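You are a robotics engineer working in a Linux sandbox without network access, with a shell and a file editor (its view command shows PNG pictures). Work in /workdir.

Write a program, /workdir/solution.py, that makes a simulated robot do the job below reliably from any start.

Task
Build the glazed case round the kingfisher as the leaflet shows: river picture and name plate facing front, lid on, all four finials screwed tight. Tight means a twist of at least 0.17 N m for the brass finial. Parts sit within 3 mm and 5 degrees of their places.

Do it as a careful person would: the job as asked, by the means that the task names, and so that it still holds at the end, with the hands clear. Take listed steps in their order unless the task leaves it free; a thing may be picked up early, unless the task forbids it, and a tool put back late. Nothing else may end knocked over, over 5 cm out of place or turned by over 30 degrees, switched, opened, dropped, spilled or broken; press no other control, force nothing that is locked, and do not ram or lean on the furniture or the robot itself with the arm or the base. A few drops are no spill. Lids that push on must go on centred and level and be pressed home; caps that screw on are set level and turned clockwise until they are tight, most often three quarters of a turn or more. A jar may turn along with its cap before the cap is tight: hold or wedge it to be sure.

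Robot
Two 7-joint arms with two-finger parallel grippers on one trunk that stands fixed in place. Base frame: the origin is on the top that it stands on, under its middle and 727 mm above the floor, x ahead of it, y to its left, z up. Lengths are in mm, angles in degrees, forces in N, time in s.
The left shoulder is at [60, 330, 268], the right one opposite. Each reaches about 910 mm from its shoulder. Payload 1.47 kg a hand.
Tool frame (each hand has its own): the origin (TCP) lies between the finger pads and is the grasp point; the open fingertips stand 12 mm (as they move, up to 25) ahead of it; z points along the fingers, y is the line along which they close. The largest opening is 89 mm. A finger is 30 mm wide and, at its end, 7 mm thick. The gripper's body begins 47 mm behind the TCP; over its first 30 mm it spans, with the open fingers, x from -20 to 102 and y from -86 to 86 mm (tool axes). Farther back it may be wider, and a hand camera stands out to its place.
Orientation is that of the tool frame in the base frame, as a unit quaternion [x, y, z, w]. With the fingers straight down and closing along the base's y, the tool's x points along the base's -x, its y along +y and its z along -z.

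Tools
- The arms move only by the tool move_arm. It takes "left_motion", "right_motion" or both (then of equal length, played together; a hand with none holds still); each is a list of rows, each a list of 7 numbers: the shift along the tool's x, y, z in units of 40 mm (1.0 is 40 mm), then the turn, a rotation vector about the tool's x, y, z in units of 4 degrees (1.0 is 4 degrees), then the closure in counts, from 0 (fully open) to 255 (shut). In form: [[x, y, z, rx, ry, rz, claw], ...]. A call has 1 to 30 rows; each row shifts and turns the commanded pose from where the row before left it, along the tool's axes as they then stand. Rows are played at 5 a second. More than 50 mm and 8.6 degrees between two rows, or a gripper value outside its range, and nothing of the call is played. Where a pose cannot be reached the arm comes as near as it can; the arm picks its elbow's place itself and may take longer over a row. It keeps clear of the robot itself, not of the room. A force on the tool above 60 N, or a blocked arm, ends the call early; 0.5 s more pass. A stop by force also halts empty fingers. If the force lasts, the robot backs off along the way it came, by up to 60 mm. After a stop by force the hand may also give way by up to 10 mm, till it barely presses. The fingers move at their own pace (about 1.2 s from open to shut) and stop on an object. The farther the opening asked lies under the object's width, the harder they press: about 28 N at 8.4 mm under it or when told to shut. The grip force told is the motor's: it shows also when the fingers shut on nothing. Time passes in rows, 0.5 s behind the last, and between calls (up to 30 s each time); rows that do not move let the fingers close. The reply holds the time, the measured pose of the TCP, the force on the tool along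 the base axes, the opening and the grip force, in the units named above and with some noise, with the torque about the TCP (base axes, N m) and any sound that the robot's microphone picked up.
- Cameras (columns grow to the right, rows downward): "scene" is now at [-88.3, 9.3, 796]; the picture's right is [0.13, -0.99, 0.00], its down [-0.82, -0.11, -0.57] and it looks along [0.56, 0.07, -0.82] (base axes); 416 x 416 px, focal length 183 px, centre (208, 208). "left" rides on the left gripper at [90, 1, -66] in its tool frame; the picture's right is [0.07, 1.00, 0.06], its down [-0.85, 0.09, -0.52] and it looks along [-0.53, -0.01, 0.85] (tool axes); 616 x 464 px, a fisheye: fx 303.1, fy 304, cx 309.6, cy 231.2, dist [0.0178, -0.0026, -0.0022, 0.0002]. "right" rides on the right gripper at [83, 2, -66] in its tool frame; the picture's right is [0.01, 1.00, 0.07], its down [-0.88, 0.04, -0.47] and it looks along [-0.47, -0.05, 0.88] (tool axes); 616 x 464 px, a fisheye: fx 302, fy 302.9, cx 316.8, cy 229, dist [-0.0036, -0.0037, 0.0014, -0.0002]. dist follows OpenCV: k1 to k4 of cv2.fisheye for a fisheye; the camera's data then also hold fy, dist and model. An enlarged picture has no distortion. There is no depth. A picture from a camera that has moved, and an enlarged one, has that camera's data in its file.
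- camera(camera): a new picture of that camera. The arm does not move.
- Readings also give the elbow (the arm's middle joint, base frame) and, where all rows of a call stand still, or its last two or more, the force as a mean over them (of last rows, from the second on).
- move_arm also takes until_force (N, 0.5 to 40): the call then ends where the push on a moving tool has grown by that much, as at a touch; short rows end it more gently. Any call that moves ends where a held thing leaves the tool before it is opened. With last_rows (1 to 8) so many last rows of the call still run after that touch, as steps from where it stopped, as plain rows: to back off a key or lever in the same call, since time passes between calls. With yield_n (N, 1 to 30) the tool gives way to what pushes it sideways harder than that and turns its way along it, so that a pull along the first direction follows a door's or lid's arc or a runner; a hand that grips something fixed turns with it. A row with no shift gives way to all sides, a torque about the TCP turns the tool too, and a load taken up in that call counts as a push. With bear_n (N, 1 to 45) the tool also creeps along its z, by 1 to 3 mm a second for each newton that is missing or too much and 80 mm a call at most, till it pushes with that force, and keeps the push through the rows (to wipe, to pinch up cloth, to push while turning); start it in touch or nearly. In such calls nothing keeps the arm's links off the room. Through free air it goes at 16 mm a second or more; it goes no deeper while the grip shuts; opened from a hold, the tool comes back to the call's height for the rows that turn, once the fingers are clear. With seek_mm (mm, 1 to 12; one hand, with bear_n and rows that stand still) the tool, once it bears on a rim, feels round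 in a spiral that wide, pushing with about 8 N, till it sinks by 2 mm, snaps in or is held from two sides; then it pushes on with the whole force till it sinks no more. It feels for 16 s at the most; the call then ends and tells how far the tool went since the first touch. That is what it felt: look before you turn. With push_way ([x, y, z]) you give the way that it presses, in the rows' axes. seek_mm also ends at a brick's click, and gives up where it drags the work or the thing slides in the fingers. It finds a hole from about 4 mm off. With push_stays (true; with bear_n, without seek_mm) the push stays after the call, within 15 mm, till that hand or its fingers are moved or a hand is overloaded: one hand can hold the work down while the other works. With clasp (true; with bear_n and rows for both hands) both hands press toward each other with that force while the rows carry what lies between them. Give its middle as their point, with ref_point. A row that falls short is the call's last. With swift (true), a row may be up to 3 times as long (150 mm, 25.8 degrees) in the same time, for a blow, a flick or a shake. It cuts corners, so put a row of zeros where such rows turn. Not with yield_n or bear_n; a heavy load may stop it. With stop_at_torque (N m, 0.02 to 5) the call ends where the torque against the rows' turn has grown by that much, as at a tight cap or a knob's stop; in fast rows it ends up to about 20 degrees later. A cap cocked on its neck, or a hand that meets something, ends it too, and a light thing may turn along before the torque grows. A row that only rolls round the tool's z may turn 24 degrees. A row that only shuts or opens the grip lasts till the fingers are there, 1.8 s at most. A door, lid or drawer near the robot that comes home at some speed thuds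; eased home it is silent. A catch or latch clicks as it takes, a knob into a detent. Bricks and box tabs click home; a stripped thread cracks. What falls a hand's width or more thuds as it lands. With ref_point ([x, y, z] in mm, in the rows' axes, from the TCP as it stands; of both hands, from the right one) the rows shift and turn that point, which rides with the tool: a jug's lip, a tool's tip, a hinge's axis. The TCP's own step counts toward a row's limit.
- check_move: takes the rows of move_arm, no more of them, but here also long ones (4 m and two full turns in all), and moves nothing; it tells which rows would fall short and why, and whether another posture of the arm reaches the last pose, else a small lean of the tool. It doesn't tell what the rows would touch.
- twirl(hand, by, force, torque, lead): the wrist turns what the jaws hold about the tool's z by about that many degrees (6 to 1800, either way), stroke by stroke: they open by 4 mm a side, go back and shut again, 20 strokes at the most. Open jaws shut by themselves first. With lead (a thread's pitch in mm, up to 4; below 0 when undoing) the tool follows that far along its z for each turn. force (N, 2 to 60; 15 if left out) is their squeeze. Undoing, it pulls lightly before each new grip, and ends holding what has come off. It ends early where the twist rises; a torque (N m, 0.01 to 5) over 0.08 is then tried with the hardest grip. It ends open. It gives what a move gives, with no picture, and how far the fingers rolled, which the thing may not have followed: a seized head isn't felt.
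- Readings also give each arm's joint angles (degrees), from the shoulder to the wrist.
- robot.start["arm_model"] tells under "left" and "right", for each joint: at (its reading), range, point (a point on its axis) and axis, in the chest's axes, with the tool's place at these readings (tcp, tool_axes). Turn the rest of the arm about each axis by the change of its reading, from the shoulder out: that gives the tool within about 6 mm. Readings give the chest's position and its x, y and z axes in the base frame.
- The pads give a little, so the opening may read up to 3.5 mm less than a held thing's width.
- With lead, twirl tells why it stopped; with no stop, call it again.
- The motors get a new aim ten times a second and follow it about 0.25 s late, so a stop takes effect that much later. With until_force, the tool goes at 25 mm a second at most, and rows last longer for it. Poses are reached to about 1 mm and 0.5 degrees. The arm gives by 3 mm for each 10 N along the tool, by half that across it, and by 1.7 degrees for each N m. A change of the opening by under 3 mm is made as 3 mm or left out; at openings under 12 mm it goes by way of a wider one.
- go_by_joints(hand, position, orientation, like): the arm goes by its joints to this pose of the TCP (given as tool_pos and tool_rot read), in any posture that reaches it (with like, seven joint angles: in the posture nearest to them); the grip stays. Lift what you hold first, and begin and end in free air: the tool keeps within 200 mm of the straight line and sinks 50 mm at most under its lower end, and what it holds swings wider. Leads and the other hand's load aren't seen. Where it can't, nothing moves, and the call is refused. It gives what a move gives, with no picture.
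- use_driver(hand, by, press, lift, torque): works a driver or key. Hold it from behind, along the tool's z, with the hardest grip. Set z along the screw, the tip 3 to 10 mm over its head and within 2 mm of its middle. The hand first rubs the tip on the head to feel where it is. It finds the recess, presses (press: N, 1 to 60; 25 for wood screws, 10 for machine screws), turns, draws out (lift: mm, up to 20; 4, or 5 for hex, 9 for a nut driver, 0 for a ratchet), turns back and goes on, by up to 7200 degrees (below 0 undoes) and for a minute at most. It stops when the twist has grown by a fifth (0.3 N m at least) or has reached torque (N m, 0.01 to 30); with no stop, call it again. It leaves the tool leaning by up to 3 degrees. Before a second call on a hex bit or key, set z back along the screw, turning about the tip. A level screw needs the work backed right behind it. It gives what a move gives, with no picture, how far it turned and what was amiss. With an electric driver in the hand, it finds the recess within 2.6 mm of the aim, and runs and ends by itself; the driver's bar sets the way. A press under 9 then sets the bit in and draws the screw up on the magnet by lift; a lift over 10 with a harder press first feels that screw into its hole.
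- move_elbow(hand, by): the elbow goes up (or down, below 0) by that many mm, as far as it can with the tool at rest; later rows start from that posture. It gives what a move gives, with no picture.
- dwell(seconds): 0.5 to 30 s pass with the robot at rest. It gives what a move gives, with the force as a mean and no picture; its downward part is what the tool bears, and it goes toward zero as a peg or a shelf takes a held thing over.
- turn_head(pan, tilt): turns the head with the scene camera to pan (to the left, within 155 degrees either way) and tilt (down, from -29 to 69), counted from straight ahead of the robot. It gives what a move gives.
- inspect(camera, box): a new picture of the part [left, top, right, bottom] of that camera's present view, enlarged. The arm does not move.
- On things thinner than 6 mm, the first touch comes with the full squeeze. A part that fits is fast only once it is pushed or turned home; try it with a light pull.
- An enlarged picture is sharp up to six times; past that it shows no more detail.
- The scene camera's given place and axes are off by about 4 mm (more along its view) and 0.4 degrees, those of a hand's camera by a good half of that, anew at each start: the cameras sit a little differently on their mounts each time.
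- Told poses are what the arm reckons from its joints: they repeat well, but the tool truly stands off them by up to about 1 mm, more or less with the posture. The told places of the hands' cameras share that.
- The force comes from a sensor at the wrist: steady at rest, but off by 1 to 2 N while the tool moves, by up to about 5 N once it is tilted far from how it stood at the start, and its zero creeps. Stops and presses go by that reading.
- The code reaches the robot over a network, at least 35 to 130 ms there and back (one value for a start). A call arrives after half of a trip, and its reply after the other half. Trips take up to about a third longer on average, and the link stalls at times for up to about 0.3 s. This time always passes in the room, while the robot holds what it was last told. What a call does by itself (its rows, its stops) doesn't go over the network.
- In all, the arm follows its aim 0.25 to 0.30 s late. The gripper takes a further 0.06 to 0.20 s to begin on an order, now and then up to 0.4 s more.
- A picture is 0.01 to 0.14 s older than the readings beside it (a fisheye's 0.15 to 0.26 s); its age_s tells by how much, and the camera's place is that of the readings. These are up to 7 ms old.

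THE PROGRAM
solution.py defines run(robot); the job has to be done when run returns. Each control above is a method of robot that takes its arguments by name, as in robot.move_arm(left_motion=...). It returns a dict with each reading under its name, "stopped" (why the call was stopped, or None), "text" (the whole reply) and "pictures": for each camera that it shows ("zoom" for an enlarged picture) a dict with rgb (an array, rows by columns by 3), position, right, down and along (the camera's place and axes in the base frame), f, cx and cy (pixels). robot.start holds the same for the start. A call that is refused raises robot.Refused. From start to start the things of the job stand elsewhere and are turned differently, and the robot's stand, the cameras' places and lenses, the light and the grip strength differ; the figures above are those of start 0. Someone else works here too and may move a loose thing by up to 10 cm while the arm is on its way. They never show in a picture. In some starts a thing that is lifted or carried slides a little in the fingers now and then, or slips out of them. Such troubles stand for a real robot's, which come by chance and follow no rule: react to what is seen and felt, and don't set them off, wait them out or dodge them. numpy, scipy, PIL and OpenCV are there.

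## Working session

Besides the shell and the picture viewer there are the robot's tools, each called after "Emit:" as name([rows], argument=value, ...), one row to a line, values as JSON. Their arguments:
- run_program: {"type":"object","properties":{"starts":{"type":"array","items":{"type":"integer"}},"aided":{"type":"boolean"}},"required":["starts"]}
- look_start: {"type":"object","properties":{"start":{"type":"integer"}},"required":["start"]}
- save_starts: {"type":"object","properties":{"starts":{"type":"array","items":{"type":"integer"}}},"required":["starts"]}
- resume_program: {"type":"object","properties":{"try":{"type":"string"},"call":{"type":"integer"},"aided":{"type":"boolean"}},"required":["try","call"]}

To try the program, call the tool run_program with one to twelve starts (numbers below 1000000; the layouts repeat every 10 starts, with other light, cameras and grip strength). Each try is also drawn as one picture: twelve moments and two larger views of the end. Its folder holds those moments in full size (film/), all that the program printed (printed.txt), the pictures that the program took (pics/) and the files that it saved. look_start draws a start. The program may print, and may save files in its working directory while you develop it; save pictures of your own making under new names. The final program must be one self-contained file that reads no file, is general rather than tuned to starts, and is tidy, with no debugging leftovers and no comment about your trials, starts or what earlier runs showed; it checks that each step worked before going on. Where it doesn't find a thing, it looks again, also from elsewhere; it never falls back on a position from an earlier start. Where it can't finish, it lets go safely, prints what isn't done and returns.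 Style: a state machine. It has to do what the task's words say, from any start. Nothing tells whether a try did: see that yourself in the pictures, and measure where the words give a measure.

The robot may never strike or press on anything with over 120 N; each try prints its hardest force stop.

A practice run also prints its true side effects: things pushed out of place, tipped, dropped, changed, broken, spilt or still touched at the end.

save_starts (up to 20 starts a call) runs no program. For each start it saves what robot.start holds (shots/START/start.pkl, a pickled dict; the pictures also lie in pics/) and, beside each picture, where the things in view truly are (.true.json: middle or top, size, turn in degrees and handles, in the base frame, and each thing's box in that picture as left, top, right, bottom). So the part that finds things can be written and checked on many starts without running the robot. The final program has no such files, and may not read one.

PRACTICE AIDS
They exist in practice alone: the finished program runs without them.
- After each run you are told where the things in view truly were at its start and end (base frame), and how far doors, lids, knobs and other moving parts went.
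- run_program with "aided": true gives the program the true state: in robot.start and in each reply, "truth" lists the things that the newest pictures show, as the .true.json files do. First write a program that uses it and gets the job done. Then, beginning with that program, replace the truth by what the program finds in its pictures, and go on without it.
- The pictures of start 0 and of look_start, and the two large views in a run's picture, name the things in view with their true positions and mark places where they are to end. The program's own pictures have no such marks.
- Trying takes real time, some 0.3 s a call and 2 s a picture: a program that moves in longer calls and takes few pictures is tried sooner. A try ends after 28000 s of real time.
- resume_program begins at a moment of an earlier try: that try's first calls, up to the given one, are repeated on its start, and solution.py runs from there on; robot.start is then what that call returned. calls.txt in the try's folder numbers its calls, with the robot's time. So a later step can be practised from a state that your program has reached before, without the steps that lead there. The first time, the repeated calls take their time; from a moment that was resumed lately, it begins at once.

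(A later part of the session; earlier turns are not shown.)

```bash
cd /workdir && sed -n 1,520p solution.py
```

```text
"""Build the glazed case round the kingfisher.

Every part has a solid model whose edges are fitted to pictures of the hand cameras. One hand
fetches a part and holds it over its place, the other looks on from the side, and the part is
lowered by touch. Lengths are in mm, angles in degrees, poses are 4 x 4 matrices in the base frame.
"""
import collections
import contextlib
import copy
import itertools
from dataclasses import dataclass, replace
from functools import cached_property, lru_cache

import cv2
import numpy as np
from scipy.ndimage import grey_dilation
from scipy.optimize import least_squares
from scipy.spatial import ConvexHull
from scipy.spatial.transform import Rotation

# ---------------------------------------------------------------------------------- geometry

UP = np.array([0.0, 0.0, 1.0])


def pose(position=(0, 0, 0), yaw=0.0, pitch=0.0, roll=0.0):
    matrix = np.eye(4)
    matrix[:3, :3] = Rotation.from_euler("ZYX", [yaw, pitch, roll], degrees=True).as_matrix()
    matrix[:3, 3] = position
    return matrix


def twist(step):
    """The pose of a shift (first three numbers) and a rotation vector (last three)."""
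    matrix = np.eye(4)
    matrix[:3, :3] = cv2.Rodrigues(np.radians(np.asarray(step[3:6], float)))[0]
    matrix[:3, 3] = step[:3]
    return matrix


def frame_of(position, y, z):
    matrix = pose(position)
    matrix[:3, :3] = np.c_[np.cross(y, z), y, z]
    return matrix


def fingers_down(position, heading, lean=0.0):
    """A tool pose with the camera's side toward heading; the fingers lean that way by lean."""
    return pose(position, heading, -lean, 180)


def inverse(matrix):
    return np.linalg.inv(matrix)


def apply(matrix, points):
    return np.asarray(points, float) @ matrix[:3, :3].T + matrix[:3, 3]


def shifted(matrix, shift):
    moved = matrix.copy()
    moved[:3, 3] += shift
    return moved


def at_height(matrix, z):
    return shifted(matrix, UP * (z - matrix[2, 3]))


def heading_of(vector):
    return np.degrees(np.arctan2(vector[1], vector[0]))


def direction(heading):
    return np.array([np.cos(np.radians(heading)), np.sin(np.radians(heading)), 0.0])


def length(vectors):
    return np.linalg.norm(vectors, axis=-1)


def unit(vectors):
    return vectors / np.maximum(length(vectors), 1e-9)[..., None]


def turn_between(a, b):
    """The rotation vector, in the axes of pose a, that turns it into pose b."""
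    return Rotation.from_matrix(a[:3, :3].T @ b[:3, :3]).as_rotvec(degrees=True)


def tilt_of(matrix):
    return np.degrees(np.arccos(np.clip(matrix[2, 2], -1, 1)))


def box(half_x, half_y, bottom, top, at=(0, 0)):
    corners = itertools.product((-half_x, half_x), (-half_y, half_y), (bottom, top))
    return np.array(list(corners), float) + (*at, 0)


def lathe(*profile, at=(0, 0), sides=24):
    """The corners of a round solid, from (radius, height) pairs."""
    ring = np.array([direction(360 * k / sides) for k in range(sides)])
    return np.vstack([ring * radius + (*at, z) for radius, z in profile])


def egg(centre, half, pitch=0.0):
    ball = lathe(*[direction(a)[:2] for a in range(-80, 81, 20)], sides=18)
    return apply(pose(centre, 0, pitch), ball * half)


def hull_edges(hull, spacing=3.0):
    """Samples of a convex solid's edges: rows of point, tangent and the two faces' normals."""
    rows = []
    for face, (corners, neighbours) in enumerate(zip(hull.simplices, hull.neighbors)):
        for opposite, other in enumerate(neighbours):
            normals = hull.equations[[face, other], :3]
            if other > face and normals[0] @ normals[1] < 0.9999:
                a, b = hull.points[np.delete(corners, opposite)]
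                count = int(np.ceil(length(b - a) / spacing))
                rows += [[a + (b - a) * (k + 0.5) / count, b - a, *normals] for k in range(count)]
    rows = np.array(rows)
    rows[:, 1] = unit(rows[:, 1])
    return rows


def hull_planes(hull):
    return np.unique(hull.equations.round(5), axis=0)


def hull_skin(hull, spacing=6.0):
    """Points all over a convex solid's faces."""
    points = []
    for a, b, c in hull.points[hull.simplices]:
        count = int(np.ceil(max(length(b - a), length(c - a), length(c - b)) / spacing))
        u, v = np.triu_indices(count + 1)
        points.append(a + np.outer(v - u, b - a) / count + np.outer(u, c - a) / count)
    points = np.vstack([hull.points] + points)
    return points[np.unique((2 * points / spacing).round(), axis=0, return_index=True)[1]]


def outside(planes, points):
    """How far the points lie outside each of the planes."""
    return points @ planes[:, :3].T + planes[:, 3]


def rim_of(shape, count):
    """So many points on each edge of an upright sheet, in their order round it."""
    corners = shape.high * np.array([(-1, 0, 0), (1, 0, 0), (1, 0, 1), (-1, 0, 1)])
    return np.vstack([np.linspace(a, b, count, endpoint=False) for a, b in zip(corners, np.roll(corners, -1, 0))])


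class Shape:
    """A union of convex solids, with holes cut in; blurs are solids with no crisp outline."""

    def __init__(self, solids, cuts=(), blurs=(), scale=1.0, clear=False):
        self.solids, self.cuts, self.blurs = (
            [ConvexHull(np.asarray(points) * scale) for points in group] for group in (solids, cuts, blurs))
        self.clear = clear
        self.planes = [hull_planes(hull) for hull in self.solids + self.blurs]
        self.corners = np.vstack([hull.points for hull in self.solids + self.blurs])
        self.low, self.high = self.corners.min(0), self.corners.max(0)
        self.middle = (self.low + self.high) / 2

    @cached_property
    def skin(self):
        return np.vstack([hull_skin(hull) for hull in self.solids + self.blurs])

    @cached_property
    def edges(self):
        edges = np.vstack([hull_edges(hull) for hull in self.solids])
        for cut in self.cuts:
            edges = edges[outside(hull_planes(cut), edges[:, 0]).max(1) > 0.01]
        for cut, planes in itertools.product(self.cuts, self.planes):
            rim = hull_edges(cut)
            gaps = outside(planes, rim[:, 0])
            rim[:, 2] = rim[:, 3] = planes[gaps.argmax(1), :3]
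            on_one_face = (gaps.max(1) < 0.01) & ((gaps > -0.01).sum(1) == 1)
            edges = np.vstack([edges, rim[on_one_face]])
        return edges[self.gap(edges[:, 0]) > -0.05]

    def bottom(self, place):
        """The height of its lowest point in that pose."""
        return apply(place, self.corners)[:, 2].min()

    def gap(self, points):
        """About how far the points lie from the shape; below zero inside it."""
        return np.min([outside(planes, points).max(1) for planes in self.planes], axis=0)

    def hides(self, points, eye, grow=-0.1):
        """Which of the points the shape, grown by so much, hides from the eye."""
        hidden = np.zeros(len(points), bool)
        for planes in self.planes:
            start, end = outside(planes, points) - grow, outside(planes, eye) - grow
            if not self.clear and end.max() > 0:
                crossing = start / np.where(start == end, 1e-9, start - end)
                enter = np.where(start > end, crossing, 0).max(1)
                leave = np.where(start < end, crossing, 1).min(1)
                hidden |= np.maximum(enter, 0) < np.minimum(leave, 1)
        return hidden

    def outline(self, eye):
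        """Points and tangents of the edges that show from the eye."""
        facing = ((eye - self.edges[:, :1]) * self.edges[:, 2:]).sum(2) > 0
        bend = (self.edges[:, 2] * self.edges[:, 3]).sum(1)
        crisp = (bend < 0.75) & (not self.clear) | (bend > 0.9999)
        edges = self.edges[(facing[:, 0] != facing[:, 1]) | (facing[:, 0] & crisp)]
        edges = edges[~self.hides(edges[:, 0], eye)]
        return edges[:, 0], edges[:, 1]


# ---------------------------------------------------------------------------------- the kit
# Sizes are those of a kit of scale 1. The case's frame lies on the tray under the middle of the
# sand; its front, with the slot for the name plate, is toward -y.

RODS = [(85, 52), (85, -52), (-85, -52), (-85, 52)]
WOOD, SAND, PILLAR_TOP, LID_TOP, ROD_TIP = 37.4, 38.0, 168.4, 175.6, 185.6
ROUND = 10          # the step in which turns of a round part are tried
USUAL_SCALE = 0.95
FINGERTIP = 24.5    # ahead of the TCP
PITCH = 1.0         # of the rods' thread
TIGHT = 0.21        # N m
LOW_DECK = 13.5     # the height of the holders, and of the lid as it is laid out
MAT = -7.0          # the height of the table round the tray
UPRIGHT = 10        # the most that a part leans that has not fallen


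@dataclass(eq=False)
class Kind:
    """A sort of part. Its origin is the middle of the face that it is seated on."""
    name: str
    shape: Shape
    symmetry: int                   # the smallest turn about z that leaves it the same
    tints: dict                     # the colours of its body or its faces, as View.tints tells them
    rest: float = 0.0               # its origin's height over the tray, as laid out
    stand: Shape = None             # the holder that it is laid out on
    seats: list = ()                # its places, in the case's frame
    entry: float = 0.0              # how high over its seat it first meets the case
    thread: float = 0.0             # how much of that way is made by screwing
    grasps: list = ()               # pairs of a tool pose in its own frame and the width between the fingers
    wobble: tuple = (0.5, 4, 0.5)   # how far it may turn in the fingers, about the tool's axes
    swivel: float = 0.0             # how far the hand comes to lean on it, about its y, if it tips in the fingers
    slack: float = 0.2              # how far the true thing may differ from its shape
    falls: list = ()                # the tilts, and turns about its own z, at which it lies after a fall
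    waists: list = ()               # where it is held then: a frame, the width, and the turn from one way to the next
    second_grasps: list = ()        # more grasps for the hand that takes it over
    sheet: bool = False             # whether it is a thin rectangle, which may come to rest in any way
    reversible: bool = False        # whether it is the same upside down
    lettered: bool = False          # whether there is writing on its front
    peg: tuple = None               # the colour of its peg, if only that tells which way up it lies

    @property
    def flat(self):
        return self.shape.high[1] < 4

    def lean(self, grasp):
        """The most that the fingers lean in that grasp, whether or not the part tips between them."""
        return max(180 - tilt_of(pose(pitch=turn) @ grasp) for turn in (0, self.swivel))

    def turned(self, yaw, pitch):
        """A turn about its middle."""
        return pose(self.shape.middle, yaw, pitch) @ pose(-self.shape.middle)

    def postures(self, decks):
        """Its poses over a point of the tray: as laid out, and as it may lie after a fall on decks of such heights."""
        yield pose(UP * self.rest)
        for deck, (tilt, spin) in itertools.product(decks, self.falls):
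            lying = pose(roll=tilt) @ pose(yaw=spin) @ pose(-self.shape.middle)
            yield shifted(lying, UP * (deck - self.shape.bottom(lying)))


def plinth_shape(scale):
    rods = [lathe((3, 33), (3, ROD_TIP - 1.6), (2, ROD_TIP), at=rod, sides=16) for rod in RODS]
    holes = [lathe((3.4, 30), (3.4, SAND), at=(-42, -12)), lathe((4.4, 30), (4.4, SAND), at=(54, 22)),
             box(6.9, 6.9, 30, SAND, (12, 0)), box(28.9, 3.3, 30, WOOD, (0, -77.1))]
    holes += [box(11.9, 11.9, 33, WOOD, rod) for rod in RODS]
    return Shape([box(108, 80, 8, WOOD, (0, -8)), box(71, 45, WOOD - 0.1, SAND)] + rods, holes, scale=scale)


def part_kinds(scale):
    """The parts, in the leaflet's order."""

    def shape(*solids, **more):
        return Shape(solids, scale=scale, **more)

    def kind(name, form, symmetry, seats, rest, entry, **more):
        seats = [pose(np.array(seat[:3]) * scale, *seat[3:]) for seat in seats]
        return Kind(name, form, symmetry, seats=seats, rest=rest * scale, entry=entry * scale, **more)

    def waists(width, turn, *heights, pitch=0):
        return [(pose(height * scale * UP, pitch=pitch), width * scale, turn) for height in heights]

    def grasps(width, height, most=24, spins=(0,), offsets=(0,)):
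        """With the fingertips at that height of the part; fingers that lean, up to most, rock on their corners."""
        return [(fingers_down((x * scale, 0, height * scale + abs(lean) / 10), spin, lean)
                 @ pose((6 * np.sign(lean), 0, -FINGERTIP)), width * scale)
                for lean in sorted(range(-most, most + 1, 12), key=abs) for spin in spins for x in offsets]

    def pane(name, half, seats, **paint):
        form = shape(box(half, 1.5, 0, 128.8), cuts=[box(half - 1.8, 1.5, 0, 127)], clear=not paint)
        spins = (0, 180) if paint else (0,)
        return kind(name, form, 360 if paint else 180, seats, rest=5.2, entry=PILLAR_TOP - WOOD,
                    tints=paint or dict(top=(-0.18, -0.05)), sheet=True, reversible=not paint,
                    stand=shape(box(35, 14, 0, 23)), grasps=grasps(3, 99, 24, spins),
                    waists=waists(2 * half, 180, *range(4, 125, 12)),
                    second_grasps=grasps(3, 99, 24, spins, (-36, 36) if paint else ()))

    plate = shape(np.r_[box(28.1, 2.5, 2.1, 29), box(26.1, 1.3, 0, 2.1)])
    pebble = shape(lathe((14, 0), (17.3, 3), (17.8, 8), (16.5, 14), (11, 19.5), (3, 21.8)),
                   lathe((1.7, -9), (3, -4), (3, 0), sides=12), cuts=[lathe((0.6, 21), (0.6, 21.8), sides=16)])
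    reed = shape(lathe((7.1, 0), (7.4, 3), (7.4, 18.5), (6, 22)), lathe((2.2, -9), (4, -4), (4, 0), sides=12),
                 blurs=[lathe((5.5, 22), (5.5, 91), sides=8)])
    beak = np.r_[apply(pose((-29, 0.9, 96.6), pitch=80), lathe((4.4, 0), sides=12)), [(-56, 0.9, 93.1)]]
    peg = np.r_[box(5.4, 4, -11, 0), box(4, 5.4, -11, 0), box(3.5, 3.5, -14, 0)]
    bird = shape(lathe((13.3, 0), (10.5, 29.5)), peg, egg((-16.1, 0.9, 97.2), (15.2, 13.2, 13.6)), beak,
                 blurs=[np.r_[egg((0, 0, 57), (19, 16, 42), -22), egg((16, 0, 42), (12, 17, 30), -20)]])
    groove = [box(2.1, 2.1, 0, 131, (8.9, 0)), box(2.1, 3.5, 134.995, 135, (8.9, 0))]
    grooves = [apply(pose(yaw=90 * k), cut) for k in range(4) for cut in groove]
    pillar = shape(np.r_[box(11, 11, 1, 134), box(10, 10, 0, 135)], cuts=[lathe((3.8, 0), (3.8, 135))] + grooves)
    lid = shape(box(100, 67, 0, 6.7), lathe((11.9, 16.5), (11.9, 27.5), (9, 31), (0, 33)),
                cuts=[box(70, 41, 0, 6.7)] + [lathe((4, 0), (4, 6.7), at=rod) for rod in RODS])
    finial = shape(lathe((7.1, 0), (7.1, 3.6)), lathe((12.4, 3.6), (12.4, 12.6), sides=36),
                   lathe((7.8, 12.6), (4.6, 16.1), sides=16), lathe((4.6, 16.1), (6.5, 19.6), (0, 30.6), sides=16),
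                   cuts=[lathe((3.2, 0), (3.2, 3))])
    return [
        kind("name plate", plate, 360, [(0, -77.1, 29.2)], rest=5, entry=8.2,
             tints=dict(top=(0, 0), back=(0.1, -0.05)), lettered=True, stand=shape(box(36, 11, 0, 12)),
             grasps=grasps(5, 15, 12, (0, 180), (0, 12, -12)) + grasps(56.2, 13, 36, (90, -90)), wobble=(1, 2, 1.5),
             falls=[(tilt, 0) for tilt in (30, 60, 90)], waists=waists(56.2, 180, 14.5, 6, -2, 23, 31)),
        kind("pebble", pebble, ROUND, [(-42, -12, SAND)], rest=14, entry=9,
             tints=dict(body=(0, 0)), peg=(0.15, -0.28), slack=0.7, stand=shape(box(12, 12, 0, 14)),
             grasps=grasps(35.5, 2.5), wobble=(1.5, 2, 0.1),
             falls=[(36, 0), (140, 0), (180, 0)], waists=waists(35.5, ROUND, 9, 3) + waists(5.6, ROUND, -6.5)),
        kind("reed tuft", reed, ROUND, [(54, 22, SAND)], rest=14, entry=9,
             tints=dict(body=(-0.15, -0.5)), stand=shape(box(12, 12, 0, 14)), grasps=grasps(14.8, 22),
             falls=[(90, 0)], waists=waists(14.8, ROUND, *range(-6, 80, 12)),
             second_grasps=grasps(14.8, 48, 12) + grasps(14.8, 72, 12)),
        kind("kingfisher", bird, 360, [(12, 0, SAND)], rest=17.6, entry=14,
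             tints=dict(body=(-0.55, 0.2)), slack=0.4, stand=shape(box(20, 20, 0, 17.6)),
             grasps=grasps(32.3, 45, 12, (0, 180), (-1,)), wobble=(2.5, 4, 3), swivel=30,
             falls=[(88, spin) for spin in (-30, 0, 30, 150, 180, 210, 270)] + [(72, -45), (72, 225)],
             waists=waists(11.5, 90, -17) + waists(26.6, ROUND, -2) + waists(35.5, ROUND, 57, pitch=-25)),
        kind("pillar", pillar, 90, [(*rod, 33.4) for rod in RODS], rest=0, entry=ROD_TIP - 33.4,
             tints=dict(body=(0.23, -0.08)), reversible=True, stand=shape(box(2, 2, 0, 23)), grasps=grasps(22, 100),
             falls=[(0, 0), (90, 0)], waists=waists(22, 90, *range(7, 130, 20))),
        pane("backdrop", 77.3, [(0, 52, WOOD)], front=(-0.2, 0.17), back=(0.12, -0.2), top=(0.08, -0.13)),
        pane("wide pane", 77.3, [(0, -52, WOOD)]),
        pane("narrow pane", 44.3, [(85, 0, WOOD, 90), (-85, 0, WOOD, 90)]),
        kind("lid", lid, 180, [(0, 0, PILLAR_TOP)], rest=8.4, entry=ROD_TIP - PILLAR_TOP,
             tints={}, stand=shape(*[box(5, 40, 0, 8, (x, 0)) for x in (-50, 50)]),
             grasps=grasps(23.8, 14, spins=range(0, 180, 15)), wobble=(1, 3, 2), falls=[(0, 0), (12, 0), (12, 90)]),
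        kind("finial", finial, ROUND, [(*rod, LID_TOP) for rod in RODS], rest=0, entry=ROD_TIP - LID_TOP, thread=5.3,
             tints=dict(body=(0.18, -0.5)), slack=0.3, grasps=grasps(25.5, 2.7), wobble=(0.5, 1.5, 0.1),
             falls=[(0, 0), (124, 0)], waists=waists(25.5, ROUND, 8, 0, -3), second_grasps=grasps(13, 16, 0)),
    ]


# ---------------------------------------------------------------------------------- pictures

WHITE = np.float32(2 ** 15)     # in a view's image


class View:
    """An enlarged picture, with its camera's pose and the (shape, pose) of what stands in its way."""

    def __init__(self, picture, camera, screens=(), grey=(0, 0), source="scene"):
        self.camera, self.screens, self.grey, self.source = camera, list(screens), grey, source
        self.focal = picture["f"]
        self.centre = np.array([picture["cx"], picture["cy"]]) - 0.5
        levels = cv2.GaussianBlur((np.asarray(picture["rgb"], np.float32) / 255) ** 0.7, (0, 0), 0.9)
        self.image, self.size = np.uint16(WHITE * levels), np.array(levels.shape[1::-1])
        self.grain = max(3 * np.median(length(cv2.Sobel(levels, -1, 1, 0, scale=1 / 8)[::4, ::4])), 0.004)

    @property
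    def eye(self):
        return self.camera[:3, 3]

    def move(self, motion):
        self.camera = motion @ self.camera
        self.screens = [(shape, motion @ place) for shape, place in self.screens]

    def halved(self):
        view = copy.copy(self)
        view.image, view.size = cv2.pyrDown(self.image), self.size // 2
        view.focal, view.centre = self.focal / 2, self.centre / 2
        return view

    def project(self, points):
        local = (points - self.eye) @ self.camera[:3, :3]
        return self.centre + self.focal * local[..., :2] / np.maximum(local[..., 2:], 1.0)

    def rays(self, pixels):
        return unit(np.insert((pixels - self.centre) / self.focal, 2, 1, axis=-1)) @ self.camera[:3, :3].T

    @cached_property
    def lines(self):
        """Both ends of each long straight edge."""
        red, green, _ = np.moveaxis(self.halved().image / WHITE, 2, 0)
        detector = cv2.createLineSegmentDetector(quant=1.0)
        found = [detector.detect(np.uint8(255 * layer.clip(0, 1)))[0] for layer in (green, 0.5 + 3 * (green - red))]
        lines = 2 * np.vstack([np.reshape(() if ends is None else ends, (-1, 2, 2)) for ends in found])
        spans = length(lines[:, 1] - lines[:, 0])
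        return lines[np.argsort(-spans)[:np.sum(spans > 0.05 * self.focal)]]

    @cached_property
    def ink(self):
        """The pixels near a long straight edge, with a bit for each of eight directions."""
        ink = np.zeros((8, *self.size[::-1]), np.uint8)
        for (a, b), nearest in itertools.product(self.lines, (np.floor, np.ceil)):
            cv2.line(ink[int(nearest(heading_of(b - a) / 22.5)) % 8], np.int32(a), np.int32(b), 1, 9)
        return np.packbits(ink, axis=0, bitorder="little")[0]

    @cached_property
    def angles(self):
        """Where two long straight edges meet: the normals of the planes through the eye and each of them."""
        near, far = np.moveaxis(self.rays(np.r_[self.lines, self.lines[:, ::-1]]), 1, 0)
        normals = unit(np.cross(near, far))
        pairs = np.argwhere((length(near[:, None] - near) < 0.03) & (np.abs(normals @ normals.T) < 0.95))
        return normals[pairs][np.unique((normals[pairs] / 0.05).round(), axis=0, return_index=True)[1]]

    def covers(self, pixels):
        return ((pixels > 3) & (pixels < self.size - 4)).all(-1)

    def colours(self, points):
        """At those points: the logarithms of red and of blue over green, less those of grey."""
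        columns, rows = np.clip(self.project(points).round(), 0, self.size - 1).astype(int).T
        levels = np.log(self.image[rows, columns] / WHITE + 0.01)
        return levels[:, ::2] - levels[:, 1:2] - self.grey

    def tints(self, points, screens=()):
        """The colours of those points that show."""
        return self.colours(points)[self.shows(points, screens)]

    def shows(self, points, screens=()):
        """Which points lie in the picture and behind neither a hand nor a (shape, pose) of screens."""
        shown = self.covers(self.project(points))
        for shape, place in self.screens + list(screens):
            back = inverse(place)
            shown[shown] = ~shape.hides(apply(back, points[shown]), apply(back, self.eye), 0.6)
        return shown


def stitch(whole, tiles, factor=2.5):
    """A picture made finer by enlarged tiles of it, each brought to its brightness."""
    picture = dict(whole, **{key: whole[key] * factor for key in ("f", "cx", "cy")})
    coarse = cv2.resize(np.asarray(whole["rgb"], np.float32), None, fx=factor, fy=factor)
    total = np.dstack([coarse, np.ones_like(coarse[..., 0])]) / 100
    for tile in tiles:
        zoom = picture["f"] / tile["f"]
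        warp = np.c_[zoom * np.eye(2), [picture[key] - 0.5 - zoom * (tile[key] - 0.5) for key in ("cx", "cy")]]
        fade = np.minimum.outer(*(np.clip(np.bartlett(n) * 12, 0, 1) for n in tile["rgb"].shape[:2]))[..., None]
        patch = cv2.warpAffine(np.float32(np.dstack([tile["rgb"] * fade, fade])), warp, coarse.shape[1::-1])
        patch[..., :3] *= (coarse * patch[..., 3:]).sum() / max(patch[..., :3].sum(), 1)
        total += patch
    return dict(picture, rgb=total[..., :3] / total[..., 3:])


def sample(image, pixels):
    return cv2.remap(image, pixels.astype(np.float32), None, cv2.INTER_LINEAR) / WHITE


class Track:
    """The edges that a picture shows near the outline that a shape is expected to have in it."""

    PEAKS = 6

    def __init__(self, view, shape, place, reach, screens):
        self.view = view
        points, tangents = shape.outline(apply(inverse(place), view.eye))
        world = apply(place, points)
        pixels = view.project(world)
        along = view.project(apply(place, points + tangents)) - pixels
        zoom = view.focal / np.maximum((world - view.eye) @ view.camera[:3, 2], 1.0)
        keep = view.shows(world, screens) & (length(along) > 0.15 * zoom)
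        self.points, self.pixels, self.zoom = points[keep], pixels[keep], zoom[keep]
        along = unit(along[keep])
        self.normals = along[:, ::-1] * (-1, 1)
        self.offsets = self.weights = np.zeros((0, self.PEAKS))
        if keep.any():
            self.scan(along, int(np.clip(reach * np.median(self.zoom), self.PEAKS, 90)))

    def scan(self, along, span):
        """Keep the strongest edges across the outline: their offsets in mm, and weights up to 1."""
        steps = np.arange(-span, span + 1)
        normals, along = self.normals[:, None], along[:, None]
        lines = self.pixels[:, None] + steps[:, None] * normals
        taps = [lines + k * along for k in np.linspace(-1, 1, 5) * max(2, 1.2 * np.median(self.zoom))]
        image = self.view.image
        across, askew = (length(sum(sample(image, tap + way) - sample(image, tap - way) for tap in taps)) / 10
                         for way in (normals, along))
        before, here, after, askew = across[:, :-2], across[:, 1:-1], across[:, 2:], askew[:, 1:-1]
        peak = (here > before) & (here >= after)
        between = peak * (after - before) / np.maximum(4 * here - 2 * before - 2 * after, 1e-9)
        weights = peak * here ** 2 / (here ** 2 + 6 * askew ** 2 + 1e-12) * here / (here + self.view.grain)
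        weights *= here > 0.5 * self.view.grain
        best = np.argsort(-weights, axis=1)[:, :self.PEAKS]
        self.weights = np.take_along_axis(weights, best, 1)
        self.offsets = np.take_along_axis(steps[1:-1] + between, best, 1) / self.zoom[:, None]

    def motion(self, place):
        """How far, in mm, each piece of the outline moves sideways when the shape goes to place."""
        return ((self.view.project(apply(place, self.points)) - self.pixels) * self.normals).sum(1) / self.zoom


def align(views, shape, model, spread, reach, screens=(), slack=0.2):
    """Find the numbers x for which the shape, at model(x, view), lies on the edges of all views.

    spread tells how far each number may be from zero, slack how far the true thing may differ
    from its shape. Returns x and the support: the share of the outline that was found in the
    pictures, or NaN if hardly any of it is in view.
    """
    spread = np.asarray(spread, float)
    x, support = np.zeros(len(spread)), 0.0
    guesses = np.random.default_rng(0).uniform(-1, 1, (600, len(x)))
    for span in (reach, 1.0 + slack):
        tracks = [Track(view, shape, model(x * spread, view), span, screens) for view in views]
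        offsets = np.vstack([track.offsets for track in tracks])
        weights = np.vstack([track.weights for track in tracks])
        if len(offsets) < 12:
            return x * spread, np.nan
        sharpest = np.hypot(slack, 0.6 / np.concatenate([track.zoom for track in tracks]))[:, None]
```

```bash
cd /workdir && sed -n 520,1020p solution.py
```

```text
        sharpest = np.hypot(slack, 0.6 / np.concatenate([track.zoom for track in tracks]))[:, None]
        jacobian = np.transpose([
            np.concatenate([track.motion(model((x + step) * spread, track.view)) for track in tracks]) / 0.01
            for step in 0.01 * np.eye(len(x))])

        def settle(step, blur):
            while True:
                width = np.hypot(blur, sharpest)
                misses = offsets - (jacobian @ step)[:, None]
                pull = weights * np.exp(-0.5 * (misses / width) ** 2)
                if blur < 0.01:
                    return np.minimum(pull.max(1) / 0.6, 1).mean(), step
                pull /= (pull.sum(1, keepdims=True) + 0.2) * (2 * width) ** 2
                stiffness = jacobian.T * pull.sum(1) @ jacobian + np.eye(len(x))
                step = step + np.linalg.solve(stiffness, jacobian.T @ (pull * misses).sum(1) - x - step)
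                blur *= 0.75

        results = [settle(np.zeros(len(x)), blur) for blur in (span / 2, 0.3)]
        if span > 2:
            few = slice(None, None, 1 + len(offsets) // 250)
            misses = offsets[few] - (guesses @ jacobian[few].T)[..., None]
            scores = (weights[few] / (1 + (5 * misses / span) ** 2)).max(2).sum(1)
            results += [settle(guesses[k], span / 5) for k in np.argsort(-scores)[:4]]
        support, step = max(results, key=lambda result: result[0] - 0.005 * length(x + result[1]) ** 2)
        x = x + step
    return x * spread, support


def refine(views, shape, place, spread, reach, screens=(), slack=0.2, pivot=None):
    """Fit a pose that may be off by spread (three shifts, three turns) in the frame of pivot."""
    pivot = pose(apply(place, shape.middle)) if pivot is None else pivot
    inner = inverse(pivot) @ place
    x, support = align(views, shape, lambda x, _: pivot @ twist(x) @ inner, spread, reach, screens, slack)
    return pivot @ twist(x) @ inner, support


def best_fit(fits):
    """Of tuples that begin with a pose and its support, the best one."""
    return max(fits, key=lambda fit: np.nan_to_num(fit[1]))


def calibrate(views, shape, rough):
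    """From views of one camera round a shape: the camera's correction, the shape's pose and relative size."""
    spread = np.array([2, 2, 4, 0.3, 0.3, 0.3, 10, 10, 10, 0.15, 0.15, 3, 0.03])
    fits = [(view, *refine([view], shape, rough, (7, 7, 12, 0.5, 0.5, 2), 10)) for view in views]
    fits = [(view, inverse(view.camera) @ place @ pose(shape.middle)) for view, place, support in fits if support > 0.6]
    if len(fits) < 4:
        return None

    def misses(x):
        rows, x = [x], x * spread
        middle = rough @ twist(x[6:12]) @ pose(shape.middle * (1 + x[12]))
        for view, seen in fits:
            expected = inverse(view.camera @ twist(x[:6])) @ middle
            rows += [(expected[:3, 3] - seen[:3, 3] * (1 + x[12])) / 0.4, turn_between(seen, expected) / 0.08]
        return np.concatenate(rows)

    x = least_squares(misses, np.zeros(len(spread)), loss="soft_l1", f_scale=2).x * spread
    return twist(x[:6]), rough @ twist(x[6:12]), 1 + x[12]


class Relief:
    """Where the views agree on level edges, by height and direction, over a square of the tray."""

    def __init__(self, views, middle, half, cell=1.25):
        self.views, self.middle, self.cell, self.layers = views, middle, cell, {}
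        self.coarse = [view.halved() if view.focal * cell > 2.5 * length(view.eye - middle[:3, 3]) else view
                       for view in views]
        steps = np.arange(-half, half, cell)
        self.grid = apply(middle, np.dstack(np.meshgrid(steps, steps, [0])))

    def layer(self, height):
        """The strength of edges across each of eight directions, in percent."""
        if height not in self.layers:
            angles = np.arange(8, dtype=np.float32) * np.pi / 8
            mix = np.array([np.cos(angles) ** 2, np.sin(2 * angles), np.sin(angles) ** 2])
            total, seen = 0, 0
            for view in self.coarse:
                pixels = view.project(self.grid + UP * height)
                dx, dy = (cv2.Sobel(sample(view.image, pixels), -1, *order, scale=1 / 8) for order in ((1, 0), (0, 1)))
                across = np.abs(np.dstack([(dx * dx).sum(2), (dx * dy).sum(2), (dy * dy).sum(2)]) @ mix) + 1e-9
                strength = across / (across + 5 * np.roll(across, 4, 2)) / (1 + view.grain / np.sqrt(across))
                covered = cv2.erode(view.covers(pixels).astype(np.float32), None)[..., None]
                total, seen = total + covered * cv2.dilate(strength, None), seen + covered
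            percent = 100 * total / np.maximum(seen, 0.75 * len(self.views))
            self.layers[height] = np.ascontiguousarray(np.moveaxis(percent, 2, 0), np.uint8)
        return self.layers[height]

    @cached_property
    def corners(self):
        """Frames in the right angles that two views agree on, with x and z along the edges."""
        frames = []
        for a, b in itertools.combinations(self.views, 2):
            rays = [unit(np.cross(view.angles[:, 0], view.angles[:, 1])) for view in (a, b)]
            across = unit(np.cross(rays[0][:, None], rays[1]))
            i, k = np.nonzero(np.abs(across @ (b.eye - a.eye)) < 2.5)
            planes = np.cross(across[i, k], rays[1][k])
            sights = rays[0][i] * (planes @ (b.eye - a.eye) / (planes * rays[0][i]).sum(1))[:, None]
            edges = unit(np.cross(a.angles[i], b.angles[k]))
            edges *= np.sign((np.cross(sights[:, None], edges) * a.angles[i]).sum(2, keepdims=True))
            frames += [frame_of(point, unit(np.cross(z, x)), z) for point, (x, z) in zip(a.eye + sights, edges)
                       if abs(x @ z) < 0.1 and -15 < point[2] - self.middle[2, 3] < 300]
        return np.reshape(frames, (-1, 4, 4))

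    def sheets(self, shape):
        """Poses of a pane that has a corner in such an angle and most of its rim on edges, the likeliest first."""
        places = self.corners @ pose((shape.high[0], 0, 0))
        rim = rim_of(shape, 10) @ places[:, :3, :3].transpose(0, 2, 1) + places[:, None, :3, 3]
        hits = seen = 0
        for view in self.views:
            pixels = view.project(rim)
            ways = np.int32(np.round(heading_of((np.roll(pixels, -1, 1) - pixels).T) / 22.5)) % 8
            columns, rows = np.int32(pixels.clip(0, view.size - 1)).T
            covered = view.covers(pixels)
            hits, seen = hits + (view.ink[rows, columns] >> ways & 1).T * covered, seen + covered
        scores, middles = (hits / np.maximum(seen, 2)).mean(1), rim.mean(1)
        while scores.max(initial=0) > 0.72:
            yield places[best := scores.argmax()]
            scores[length(middles - middles[best]) < 10] = 0

    def search(self, shape, posture, symmetry, count):
        """The likeliest poses of a shape that lies on the tray in that posture, turned any way."""
        points, tangents = shape.outline(apply(inverse(posture), 1e4 * UP))
        points, tangents = apply(posture, points), tangents @ posture[:3, :3].T
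        keep = np.unique((points / (2 * self.cell)).round(), axis=0, return_index=True)[1]
        keep = np.random.default_rng(0).permutation(keep[np.abs(tangents[keep, 2]) < 0.5])[:60]
        points, across = points[keep], heading_of(tangents[keep].T) + 90
        radius, size = int(length(points[:, :2]).max() / self.cell) + 2, len(self.grid)
        best, yaws = np.zeros((2, size, size), np.float32)
        for yaw in np.arange(0, symmetry, min(90 / radius, ROUND)):
            votes = np.zeros((size + 2 * radius,) * 2, np.uint16)
            for (x, y, z), angle in zip(apply(pose(yaw=yaw), points), across + yaw):
                row, column = radius - round(y / self.cell), radius - round(x / self.cell)
                votes[row:row + size, column:column + size] += self.layer(3 * round(z / 3))[round(angle / 22.5) % 8]
            votes = cv2.blur(np.float32(votes[radius:-radius, radius:-radius]), (3, 3))
            yaws[votes > best] = yaw
            best = np.maximum(best, votes)
        peaks = np.argwhere((best == cv2.dilate(best, np.ones((11, 11)))) & (best > 15 * len(points)))
        peaks = sorted(map(tuple, peaks), key=lambda peak: -best[peak])[:count]
        return [pose(self.grid[peak], heading_of(self.middle[:, 0]) + yaws[peak]) @ posture for peak in peaks]


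# ---------------------------------------------------------------------------------- the bench

FOUND = 0.38    # the least support of a part in a place where it is expected
SURE = 0.54     # the same, anywhere else
OUTSKIRTS = [(-100, 250), (400, 130), (-380, 130)]      # of the tray, in the case's frame
MAST = Shape([lathe((52, 0), (52, 45)), box(62, 24, 45, 110), lathe((20, 110), (20, 300))])     # of the robot's head
LEAFLET = Shape([apply(pose(roll=-30), box(218, 2, 0, 305, (-218, 2)))])    # from its lower right corner


@dataclass(eq=False)
class Part:
    kind: Kind
    place: np.ndarray
    seat: np.ndarray = None     # its pose in the case's frame, once it is built in


def face_points(shape, face, eye):
    """Points of a shape's upper body, or of its front, back or top if that faces the eye."""
    if face == "body":
        points = shape.skin[shape.skin[:, 2] > 0.6 * shape.high[2]]
        return 0.7 * points + 0.3 * points.mean(0)
    _, side, top = normal = {"front": (0, -1, 0), "back": (0, 1, 0), "top": (0, 0, 1)}[face]
    heights = [1] if top else np.linspace(0.6, 0.85, 4)
    points = np.array(list(itertools.product(np.linspace(-0.8, 0.8, 25), [side], heights))) * shape.high
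    return points if unit(eye - shape.middle) @ normal > 0.15 else points[:0]


def tint_miss(views, kind, place, screens):
    """How far the colours at that place are from those of the kind; strong ones may differ more."""
    misses = []
    for view, (face, known) in itertools.product(views, kind.tints.items()):
        points = apply(place, face_points(kind.shape, face, apply(inverse(place), view.eye)))
        tints = np.vstack([known, view.tints(points, screens)])
        tints /= 1 + 2 * length(tints)[:, None]
        if len(tints) > 10:
            misses.append(np.quantile(length(tints[1:] - tints[0]), 0.3))
    return np.mean(misses) if misses else 0.0


def front_mark(view, kind, place, screens):
    """How plainly the front shows the right way up, from -1 to 1: letters high up, or a sky lighter than the river."""
    shape, heights = kind.shape, (0.68, 0.72, 0.76) if kind.lettered else (0.2, 0.8)
    points = apply(place, [[shape.high * (x, -1, z) for x in np.linspace(-0.7, 0.7, 60)] for z in heights])
    facing = -unit(apply(inverse(place), view.eye) - shape.middle)[1]
    shown = np.all([view.shows(row, screens) for row in points], axis=0)
    if facing < 0.2 or shown.sum() < 20:
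        return 0.0
    levels = sample(view.image, view.project(points[:, shown])).mean(2) + 0.01
    line = levels.mean(0)
    ripple = np.abs(line[4:] - 2 * line[2:-2] + line[:-4]) / (1.6 * view.grain)
    return facing * np.log2(np.clip(np.median(ripple if kind.lettered else (levels[1] / levels[0]) ** 3), 0.5, 2))


def right_way(views, kind, place, screens):
    """Of the poses with the same outline, that in which the front and the colours agree best; and how well they do."""
    sided = "back" in kind.tints
    ways = [place @ kind.turned(*turn) for turn in itertools.product((0, 180) if sided else [0], repeat=2)]
    marks = [0.2 * min(sum(front_mark(view, kind, way, screens) for view in views if sided), 1.5)
             - 3 * max(tint_miss(views, kind, way, screens) - 0.07, 0) - 0.1 * (tilt_of(way) > 165) * sided
             for way in ways]
    return ways[np.argmax(marks)], max(marks)


def shown_front(views, kind, place):
    """The same for a flat part that is held up to the views; None unless they plainly show its front."""
    faces = {face: tint for face, tint in kind.tints.items() if face != "top"}
    place, _ = right_way(views, replace(kind, tints=faces), place, ())
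    return place if sum(front_mark(view, kind, place, ()) for view in views) > 0.3 else None


def peg_up(views, kind, place):
    """The pose turned about the body's middle till the peg is where the views show its colour, if they do."""
    middle = 0.42 * UP * kind.shape.high
    ways = [pose(apply(place, middle), yaw, tilt) @ pose(-middle)
            for tilt in range(100, 181, 5) for yaw in range(0, 360, 10)]
    pegs = np.array([apply(way, 0.6 * UP * kind.shape.low) for way in ways])
    misses = np.mean([np.minimum(length(view.colours(pegs) - kind.peg), 0.3) for view in views], axis=0)
    return ways[misses.argmin()] if misses.min() < 0.14 else place


def measure_plinth(views, rough, scale):
    """From views of one camera round the plinth: the camera's correction, the plinth's pose and its scale."""
    guesses = Relief(views, rough, 170, 2).search(plinth_shape(scale), pose(), 360, 1) if views else ()
    if not guesses:
        return None
    fits = [(*refine(views, plinth_shape(size), guesses[0], (5, 5, 10, 0.1, 0.1, 2), 10, slack=1.5), size)
            for size in scale * np.linspace(0.92, 1.08, 7)]
    case, _, scale = best_fit(fits)
    for _ in range(2):
        result = calibrate(views, plinth_shape(scale), case)
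        if result is None:
            return None
        correction, case, scale = *result[:2], scale * result[2]
    return correction, case, scale


def way_out(tool):
    """The steepest direction in which the fingers slide off a thing between them."""
    return unit(UP - tool[:3, 1] * tool[2, 1])


def clearance(tool, opening, obstacles):
    """How near the hand comes to the obstacles on its way down to that pose, up to 20 mm."""
    hand = hand_shape(round(opening))
    points = obstacles[length(obstacles[:, :2] - apply(tool, -80 * UP)[:2]) < 170]
    points = np.vstack([points - way_out(tool) * lift for lift in (0, 25, 50)])
    points = points[points[:, 2] > hand.bottom(tool) - 1.5]
    return hand.gap(apply(inverse(tool), points)).min(initial=20.0)


class Bench:
    """What is known of the case and of the parts round it."""

    def __init__(self, case, scale):
        self.case, self.reviewed, self.scale = case, case, scale
        self.plinth, self.kinds = plinth_shape(scale), part_kinds(scale)
        self.parts, self.stands = [], [(MAST, pose())]
        self.trays = sorted((case @ pose((x * scale, 40 * scale, 0)) for x in (280, 0, -280)), key=lambda at: -at[1, 3])

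    @property
    def floor(self):
        return self.case[2, 3]

    @property
    def deck(self):
        """The height of the case's top face."""
        closed = any(part.kind.name == "lid" and part.seat is not None for part in self.parts)
        return self.scale * (LID_TOP if closed else SAND)

    @property
    def jolted(self):
        """Whether the case has moved since the parts were last reviewed."""
        return length((self.case - self.reviewed)[:3, 3]) > 5

    @property
    def complete(self):
        return not any(map(self.missing, self.kinds))

    def loose(self, kind=None):
        return [part for part in self.parts if part.seat is None and kind in (None, part.kind)]

    def missing(self, kind):
        return len(kind.seats) - sum(part.kind is kind for part in self.parts)

    def free_seats(self, kind):
        taken = [part.seat[:3, 3] for part in self.parts if part.kind is kind and part.seat is not None]
        return [seat for seat in kind.seats if all(length(seat[:3, 3] - other) > 1 for other in taken)]

    def solids(self, but=None):
        parts = [(part.kind.shape, part.place) for part in self.parts if part is not but]
        return [(self.plinth, self.case)] + parts + self.stands

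    def obstacles(self, but=None):
        points = np.vstack([apply(place, shape.skin) for shape, place in self.solids(but)])
        return points[np.unique((points / 4).round(), axis=0, return_index=True)[1]]

    def find_leaflet(self, views):
        """Add the leaflet, which stands behind the tray, to the things that the hands keep clear of."""
        views = [view.halved() for view in views]
        guesses = [self.case @ pose((x, y, MAT), yaw)
                   for x, y, yaw in itertools.product((310, 370, 430), (245, 280, 315, 350), (-8, 0, 8))]
        fits = [refine(views, LEAFLET, at, (40, 20, 0.1, 0.1, 0.1, 6), 30, slack=1.0, pivot=at) for at in guesses]
        self.stands.append((LEAFLET, best_fit(fits)[0]))

    def follow_case(self, views):
        """See where the case stands now; what is built in has moved with it."""
        near, far = (3, 3, 0.3, 0.05, 0.05, 1.5), (20, 20, 0.3, 0.05, 0.05, 8)
        case, support = refine(views, self.plinth, self.case, near, 5, self.solids()[1:])
        if not support > SURE:
            coarse = [view.halved() for view in views]
            guesses = [self.case @ pose((x, y, 0)) for x, y in itertools.product(range(-90, 91, 30), repeat=2)]
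            guesses += Relief(views, self.case, 240, 2).search(self.plinth, pose(), 360, 12)
            rough, _ = best_fit(refine(coarse, self.plinth, guess, far, 25, slack=1.0)
                                for guess in guesses if length(turn_between(guess, self.case)) < 60)
            case, support = best_fit([(case, support), refine(views, self.plinth, rough, near, 5)])
        if not support > FOUND:
            raise Setback("the case is not where it stood")
        case = pose((*case[:2, 3], self.floor), heading_of(case[:, 0]))
        for part in self.parts:
            if part.seat is not None:
                part.place = case @ inverse(self.case) @ part.place
        self.case = case
        self.reconcile(views)

    def reconcile(self, views):
        """Shift each camera's views so that they agree on the case."""
        screens = self.solids()[1:]
        for group in [list(group) for _, group in itertools.groupby(views, lambda view: view.source)]:
            seen, support = refine(group, self.plinth, self.case, (0.6, 0.6, 0.6, 0.12, 0.12, 0.12), 1.9, screens)
            for view in group if support > FOUND else ():
                view.move(self.case @ inverse(seen))

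    def examine(self, views, kind, place, but=None, doubt=1.0):
        """Fit a loose part near that place; returns its pose and its support."""
        pivot = pose(apply(place, kind.shape.middle), heading_of(place[:, 0]))
        spread = np.multiply(doubt, (4, 12, 12, 12))
        if tilt_of(place) < UPRIGHT and abs(place[2, 3] - self.floor - kind.rest) < 3:
            pivot = at_height(pivot, apply(place, kind.shape.corners)[:, 2].max())
            spread = 1, 5 if kind.flat else 1, 1, 6
        return refine(views, kind.shape, place, (5, 5, *np.multiply(doubt, spread)), 8, self.solids(but),
                      kind.slack + 0.15, pivot)

    def recognise(self, views, kind, guess):
        """The pose of a part near the guess, and a score for its outline, letters and colours."""
        (place, support), screens = self.examine(views, kind, guess), self.solids()
        if not support > FOUND:
            return place, 0.0
        place, support = self.examine(views, kind, peg_up(views, kind, place) if kind.peg else place, doubt=0.6)
        shown = np.mean([view.shows(apply(place, kind.shape.skin[::5]), screens) for view in views])
        place, mark = right_way(views, kind, place, screens)
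        return place, support * min(0.4 + shown, 1) + mark - 0.1 * (kind.flat and tilt_of(place) > UPRIGHT)

    def taken(self, kind, place):
        """Whether a part at that place would be stuck in a known thing, or share its top edge with one."""
        top = np.linspace((-1, 0, 0.98), (1, 0, 0.98), 9) * kind.shape.high
        probes = [(kind.shape.skin[::5], 3)] + [(top, 0.5)] * kind.sheet
        return any((shape.gap(apply(inverse(other) @ place, points)) < gap).mean() > (0.4 if kind.sheet else 0.6)
                   for shape, other in self.solids() if shape is not kind.stand for points, gap in probes)

    def review(self, reliefs):
        """Forget the parts that are no longer where they were."""
        self.reviewed = self.case
        for part in list(self.parts):
            relief = min(reliefs, key=lambda relief: length((relief.middle - part.place)[:2, 3]))
            if part.seat is None:
                part.place, support = self.examine(relief.views, part.kind, part.place, part, 0.5)
                gone = not support > SURE + 0.1
            else:
                _, support = self.examine(relief.views, part.kind, part.place, part, 0.3)
                gone = support < (FOUND + 0.1 if part.kind.sheet else 0.8 * FOUND)
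            if gone:
                self.parts.remove(part)

    def guesses(self, relief, kind, decks):
        """Where the relief may show a part of that kind: on the tray, on decks of such heights, or in a seat.

        A finial on its side has few level edges, so it is also tried wherever one may stand upright.
        """
        spots = []
        for posture in kind.postures(decks):
            guesses = relief.search(kind.shape, posture, 360 if tilt_of(posture) else kind.symmetry, 20)
            free = (guess for guess in guesses if not self.taken(kind, guess))
            free = list(itertools.islice(free, self.missing(kind) + 4))
            spots = spots or [(*guess[:2, 3], self.floor) for guess in free]
            yield from free
            if tilt_of(posture) and kind.thread:
                yield from (pose(spot, yaw) @ posture for spot in spots for yaw in range(0, 360, 45))
        if kind.sheet and decks:
            free = (guess for guess in relief.sheets(kind.shape) if not self.taken(kind, guess))
            yield from (min(guess, guess @ kind.turned(0, 180), key=tilt_of) for guess in itertools.islice(free, 8))
        if relief.middle is self.trays[1]:
            yield from (shifted(self.case @ seat, UP * kind.thread / 2) for seat in self.free_seats(kind))

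    def discover(self, reliefs):
        """Add the missing parts, the largest ones first. reliefs maps each relief to the heights of its decks."""
        for kind in sorted(filter(self.missing, self.kinds), key=lambda kind: -kind.shape.solids[0].area):
            fits = [self.recognise(relief.views, kind, guess)
                    for relief, decks in reliefs.items() for guess in self.guesses(relief, kind, decks)]
            for place, score in sorted(fits, key=lambda fit: -fit[1]):
                if score > SURE and self.missing(kind) and not self.taken(kind, place):
                    self.add(Part(kind, place))

    def add(self, part):
        kind = part.kind
        foot = pose((*part.place[:2, 3], self.floor), heading_of(self.trays[0][:, 0]))
        stands = [place for shape, place in self.stands if shape is kind.stand]
        if kind.stand and len(stands) < len(kind.seats) and all(length((foot - at)[:2, 3]) > 25 for at in stands):
            self.stands.append((kind.stand, foot))
        if not kind.thread:
            part.seat = next((seat for seat in self.free_seats(kind) if self.sits(part, seat)), None)
        self.parts.append(part)

    def sits(self, part, seat):
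        """Whether the part lies within 3 mm and 5 degrees of that seat."""
        kind, seen = part.kind, inverse(self.case @ seat) @ part.place
        turn = (heading_of(seen[:, 0]) + kind.symmetry / 2) % kind.symmetry - kind.symmetry / 2
        middle = UP * kind.shape.middle
        return length(apply(seen, middle) - middle) < 3 and np.hypot(tilt_of(seen), turn * (kind.symmetry > ROUND)) < 5


# ---------------------------------------------------------------------------------- the robot

WIDEST = 88.9       # opening of the fingers
STROKE = 160        # of the wrist, in screwing


class Setback(Exception):
    """A step did not work."""


class Blocked(Setback):
    """An arm cannot go the way that was planned."""


class Lost(Setback):
    """A part is nowhere to be seen."""


def fingertip(opening):
    """How far ahead of the TCP the fingers end; they swing on links."""
    return np.sqrt(55 ** 2 - (opening / 2 - 9) ** 2) - 30.4


@lru_cache(maxsize=None)
def hand_shape(opening):
    """The gripper and its camera in the tool frame."""
    pad, tip = opening / 2, fingertip(opening)

    def slab(*rows):
        return np.array([(sign * x, y, z) for x, ys, z in rows for y in ys for sign in (-1, 1)])

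    finger = [
        slab((12, (pad, pad + 7), tip), (15, (pad, pad + 7), tip - 3), (15, (pad, pad + 7), tip - 43)),
        slab((9, (pad, pad + 13), tip - 7), (9, (pad, pad + 13), tip - 43)),
        slab((17, (pad + 5, pad + 19), tip - 39), (17, (12,), -76), (13, (pad + 35,), tip - 58),
             (13, (59 + 0.3 * opening,), -70), (13, (50,), -100)),
    ]
    body = [
        slab((20, (-30, 30), -47), (25, (-50, 50), -77), (38, (-52, 52), -100), (38, (-52, 52), -150)),
        box(14, 25, -120, -85, (-43, 0)),
        box(18, 15, -85, -48, (86, 1)),
        box(37, 15, -150, -85, (67, 1)),
        lathe((45, -150), (45, -250), sides=8),
    ]
    return Shape(finger + [solid * (1, -1, 1) for solid in finger] + body)


def camera_pose(picture):
    matrix = pose(picture["position"])
    axes = np.column_stack([picture["right"], picture["down"], picture["along"]])
    matrix[:3, :3] = Rotation.from_matrix(axes).as_matrix()
    return matrix


def numbers(values):
    return [float(value) for value in values]


class Chain:
    """The joints of one arm."""

    STRAIGHTEST = 40    # of the elbow
    INWARD = 10         # the left shoulder would brush the leaflet beside it if it turned farther out

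    def __init__(self, model, chest):
        self.zero, self.range = np.array(model["at"]), np.array(model["range"])
        self.points, self.axes = np.array(model["point"]) + chest, unit(np.array(model["axis"]))
        self.tool = pose(np.array(model["tcp"]) + chest)
        self.tool[:3, :3] = np.transpose(model["tool_axes"])
        self.shoulder = self.points[0]

    def forward(self, joints):
        """The tool's pose, and a point and the axis of each joint."""
        turn, shift, points, axes = np.eye(3), np.zeros(3), [], []
        for point, axis, angle in zip(self.points, self.axes, np.radians(joints - self.zero)):
            points.append(turn @ point + shift)
            axes.append(turn @ axis)
            turn = turn @ cv2.Rodrigues(axis * angle)[0]
            shift = points[-1] - turn @ point
```

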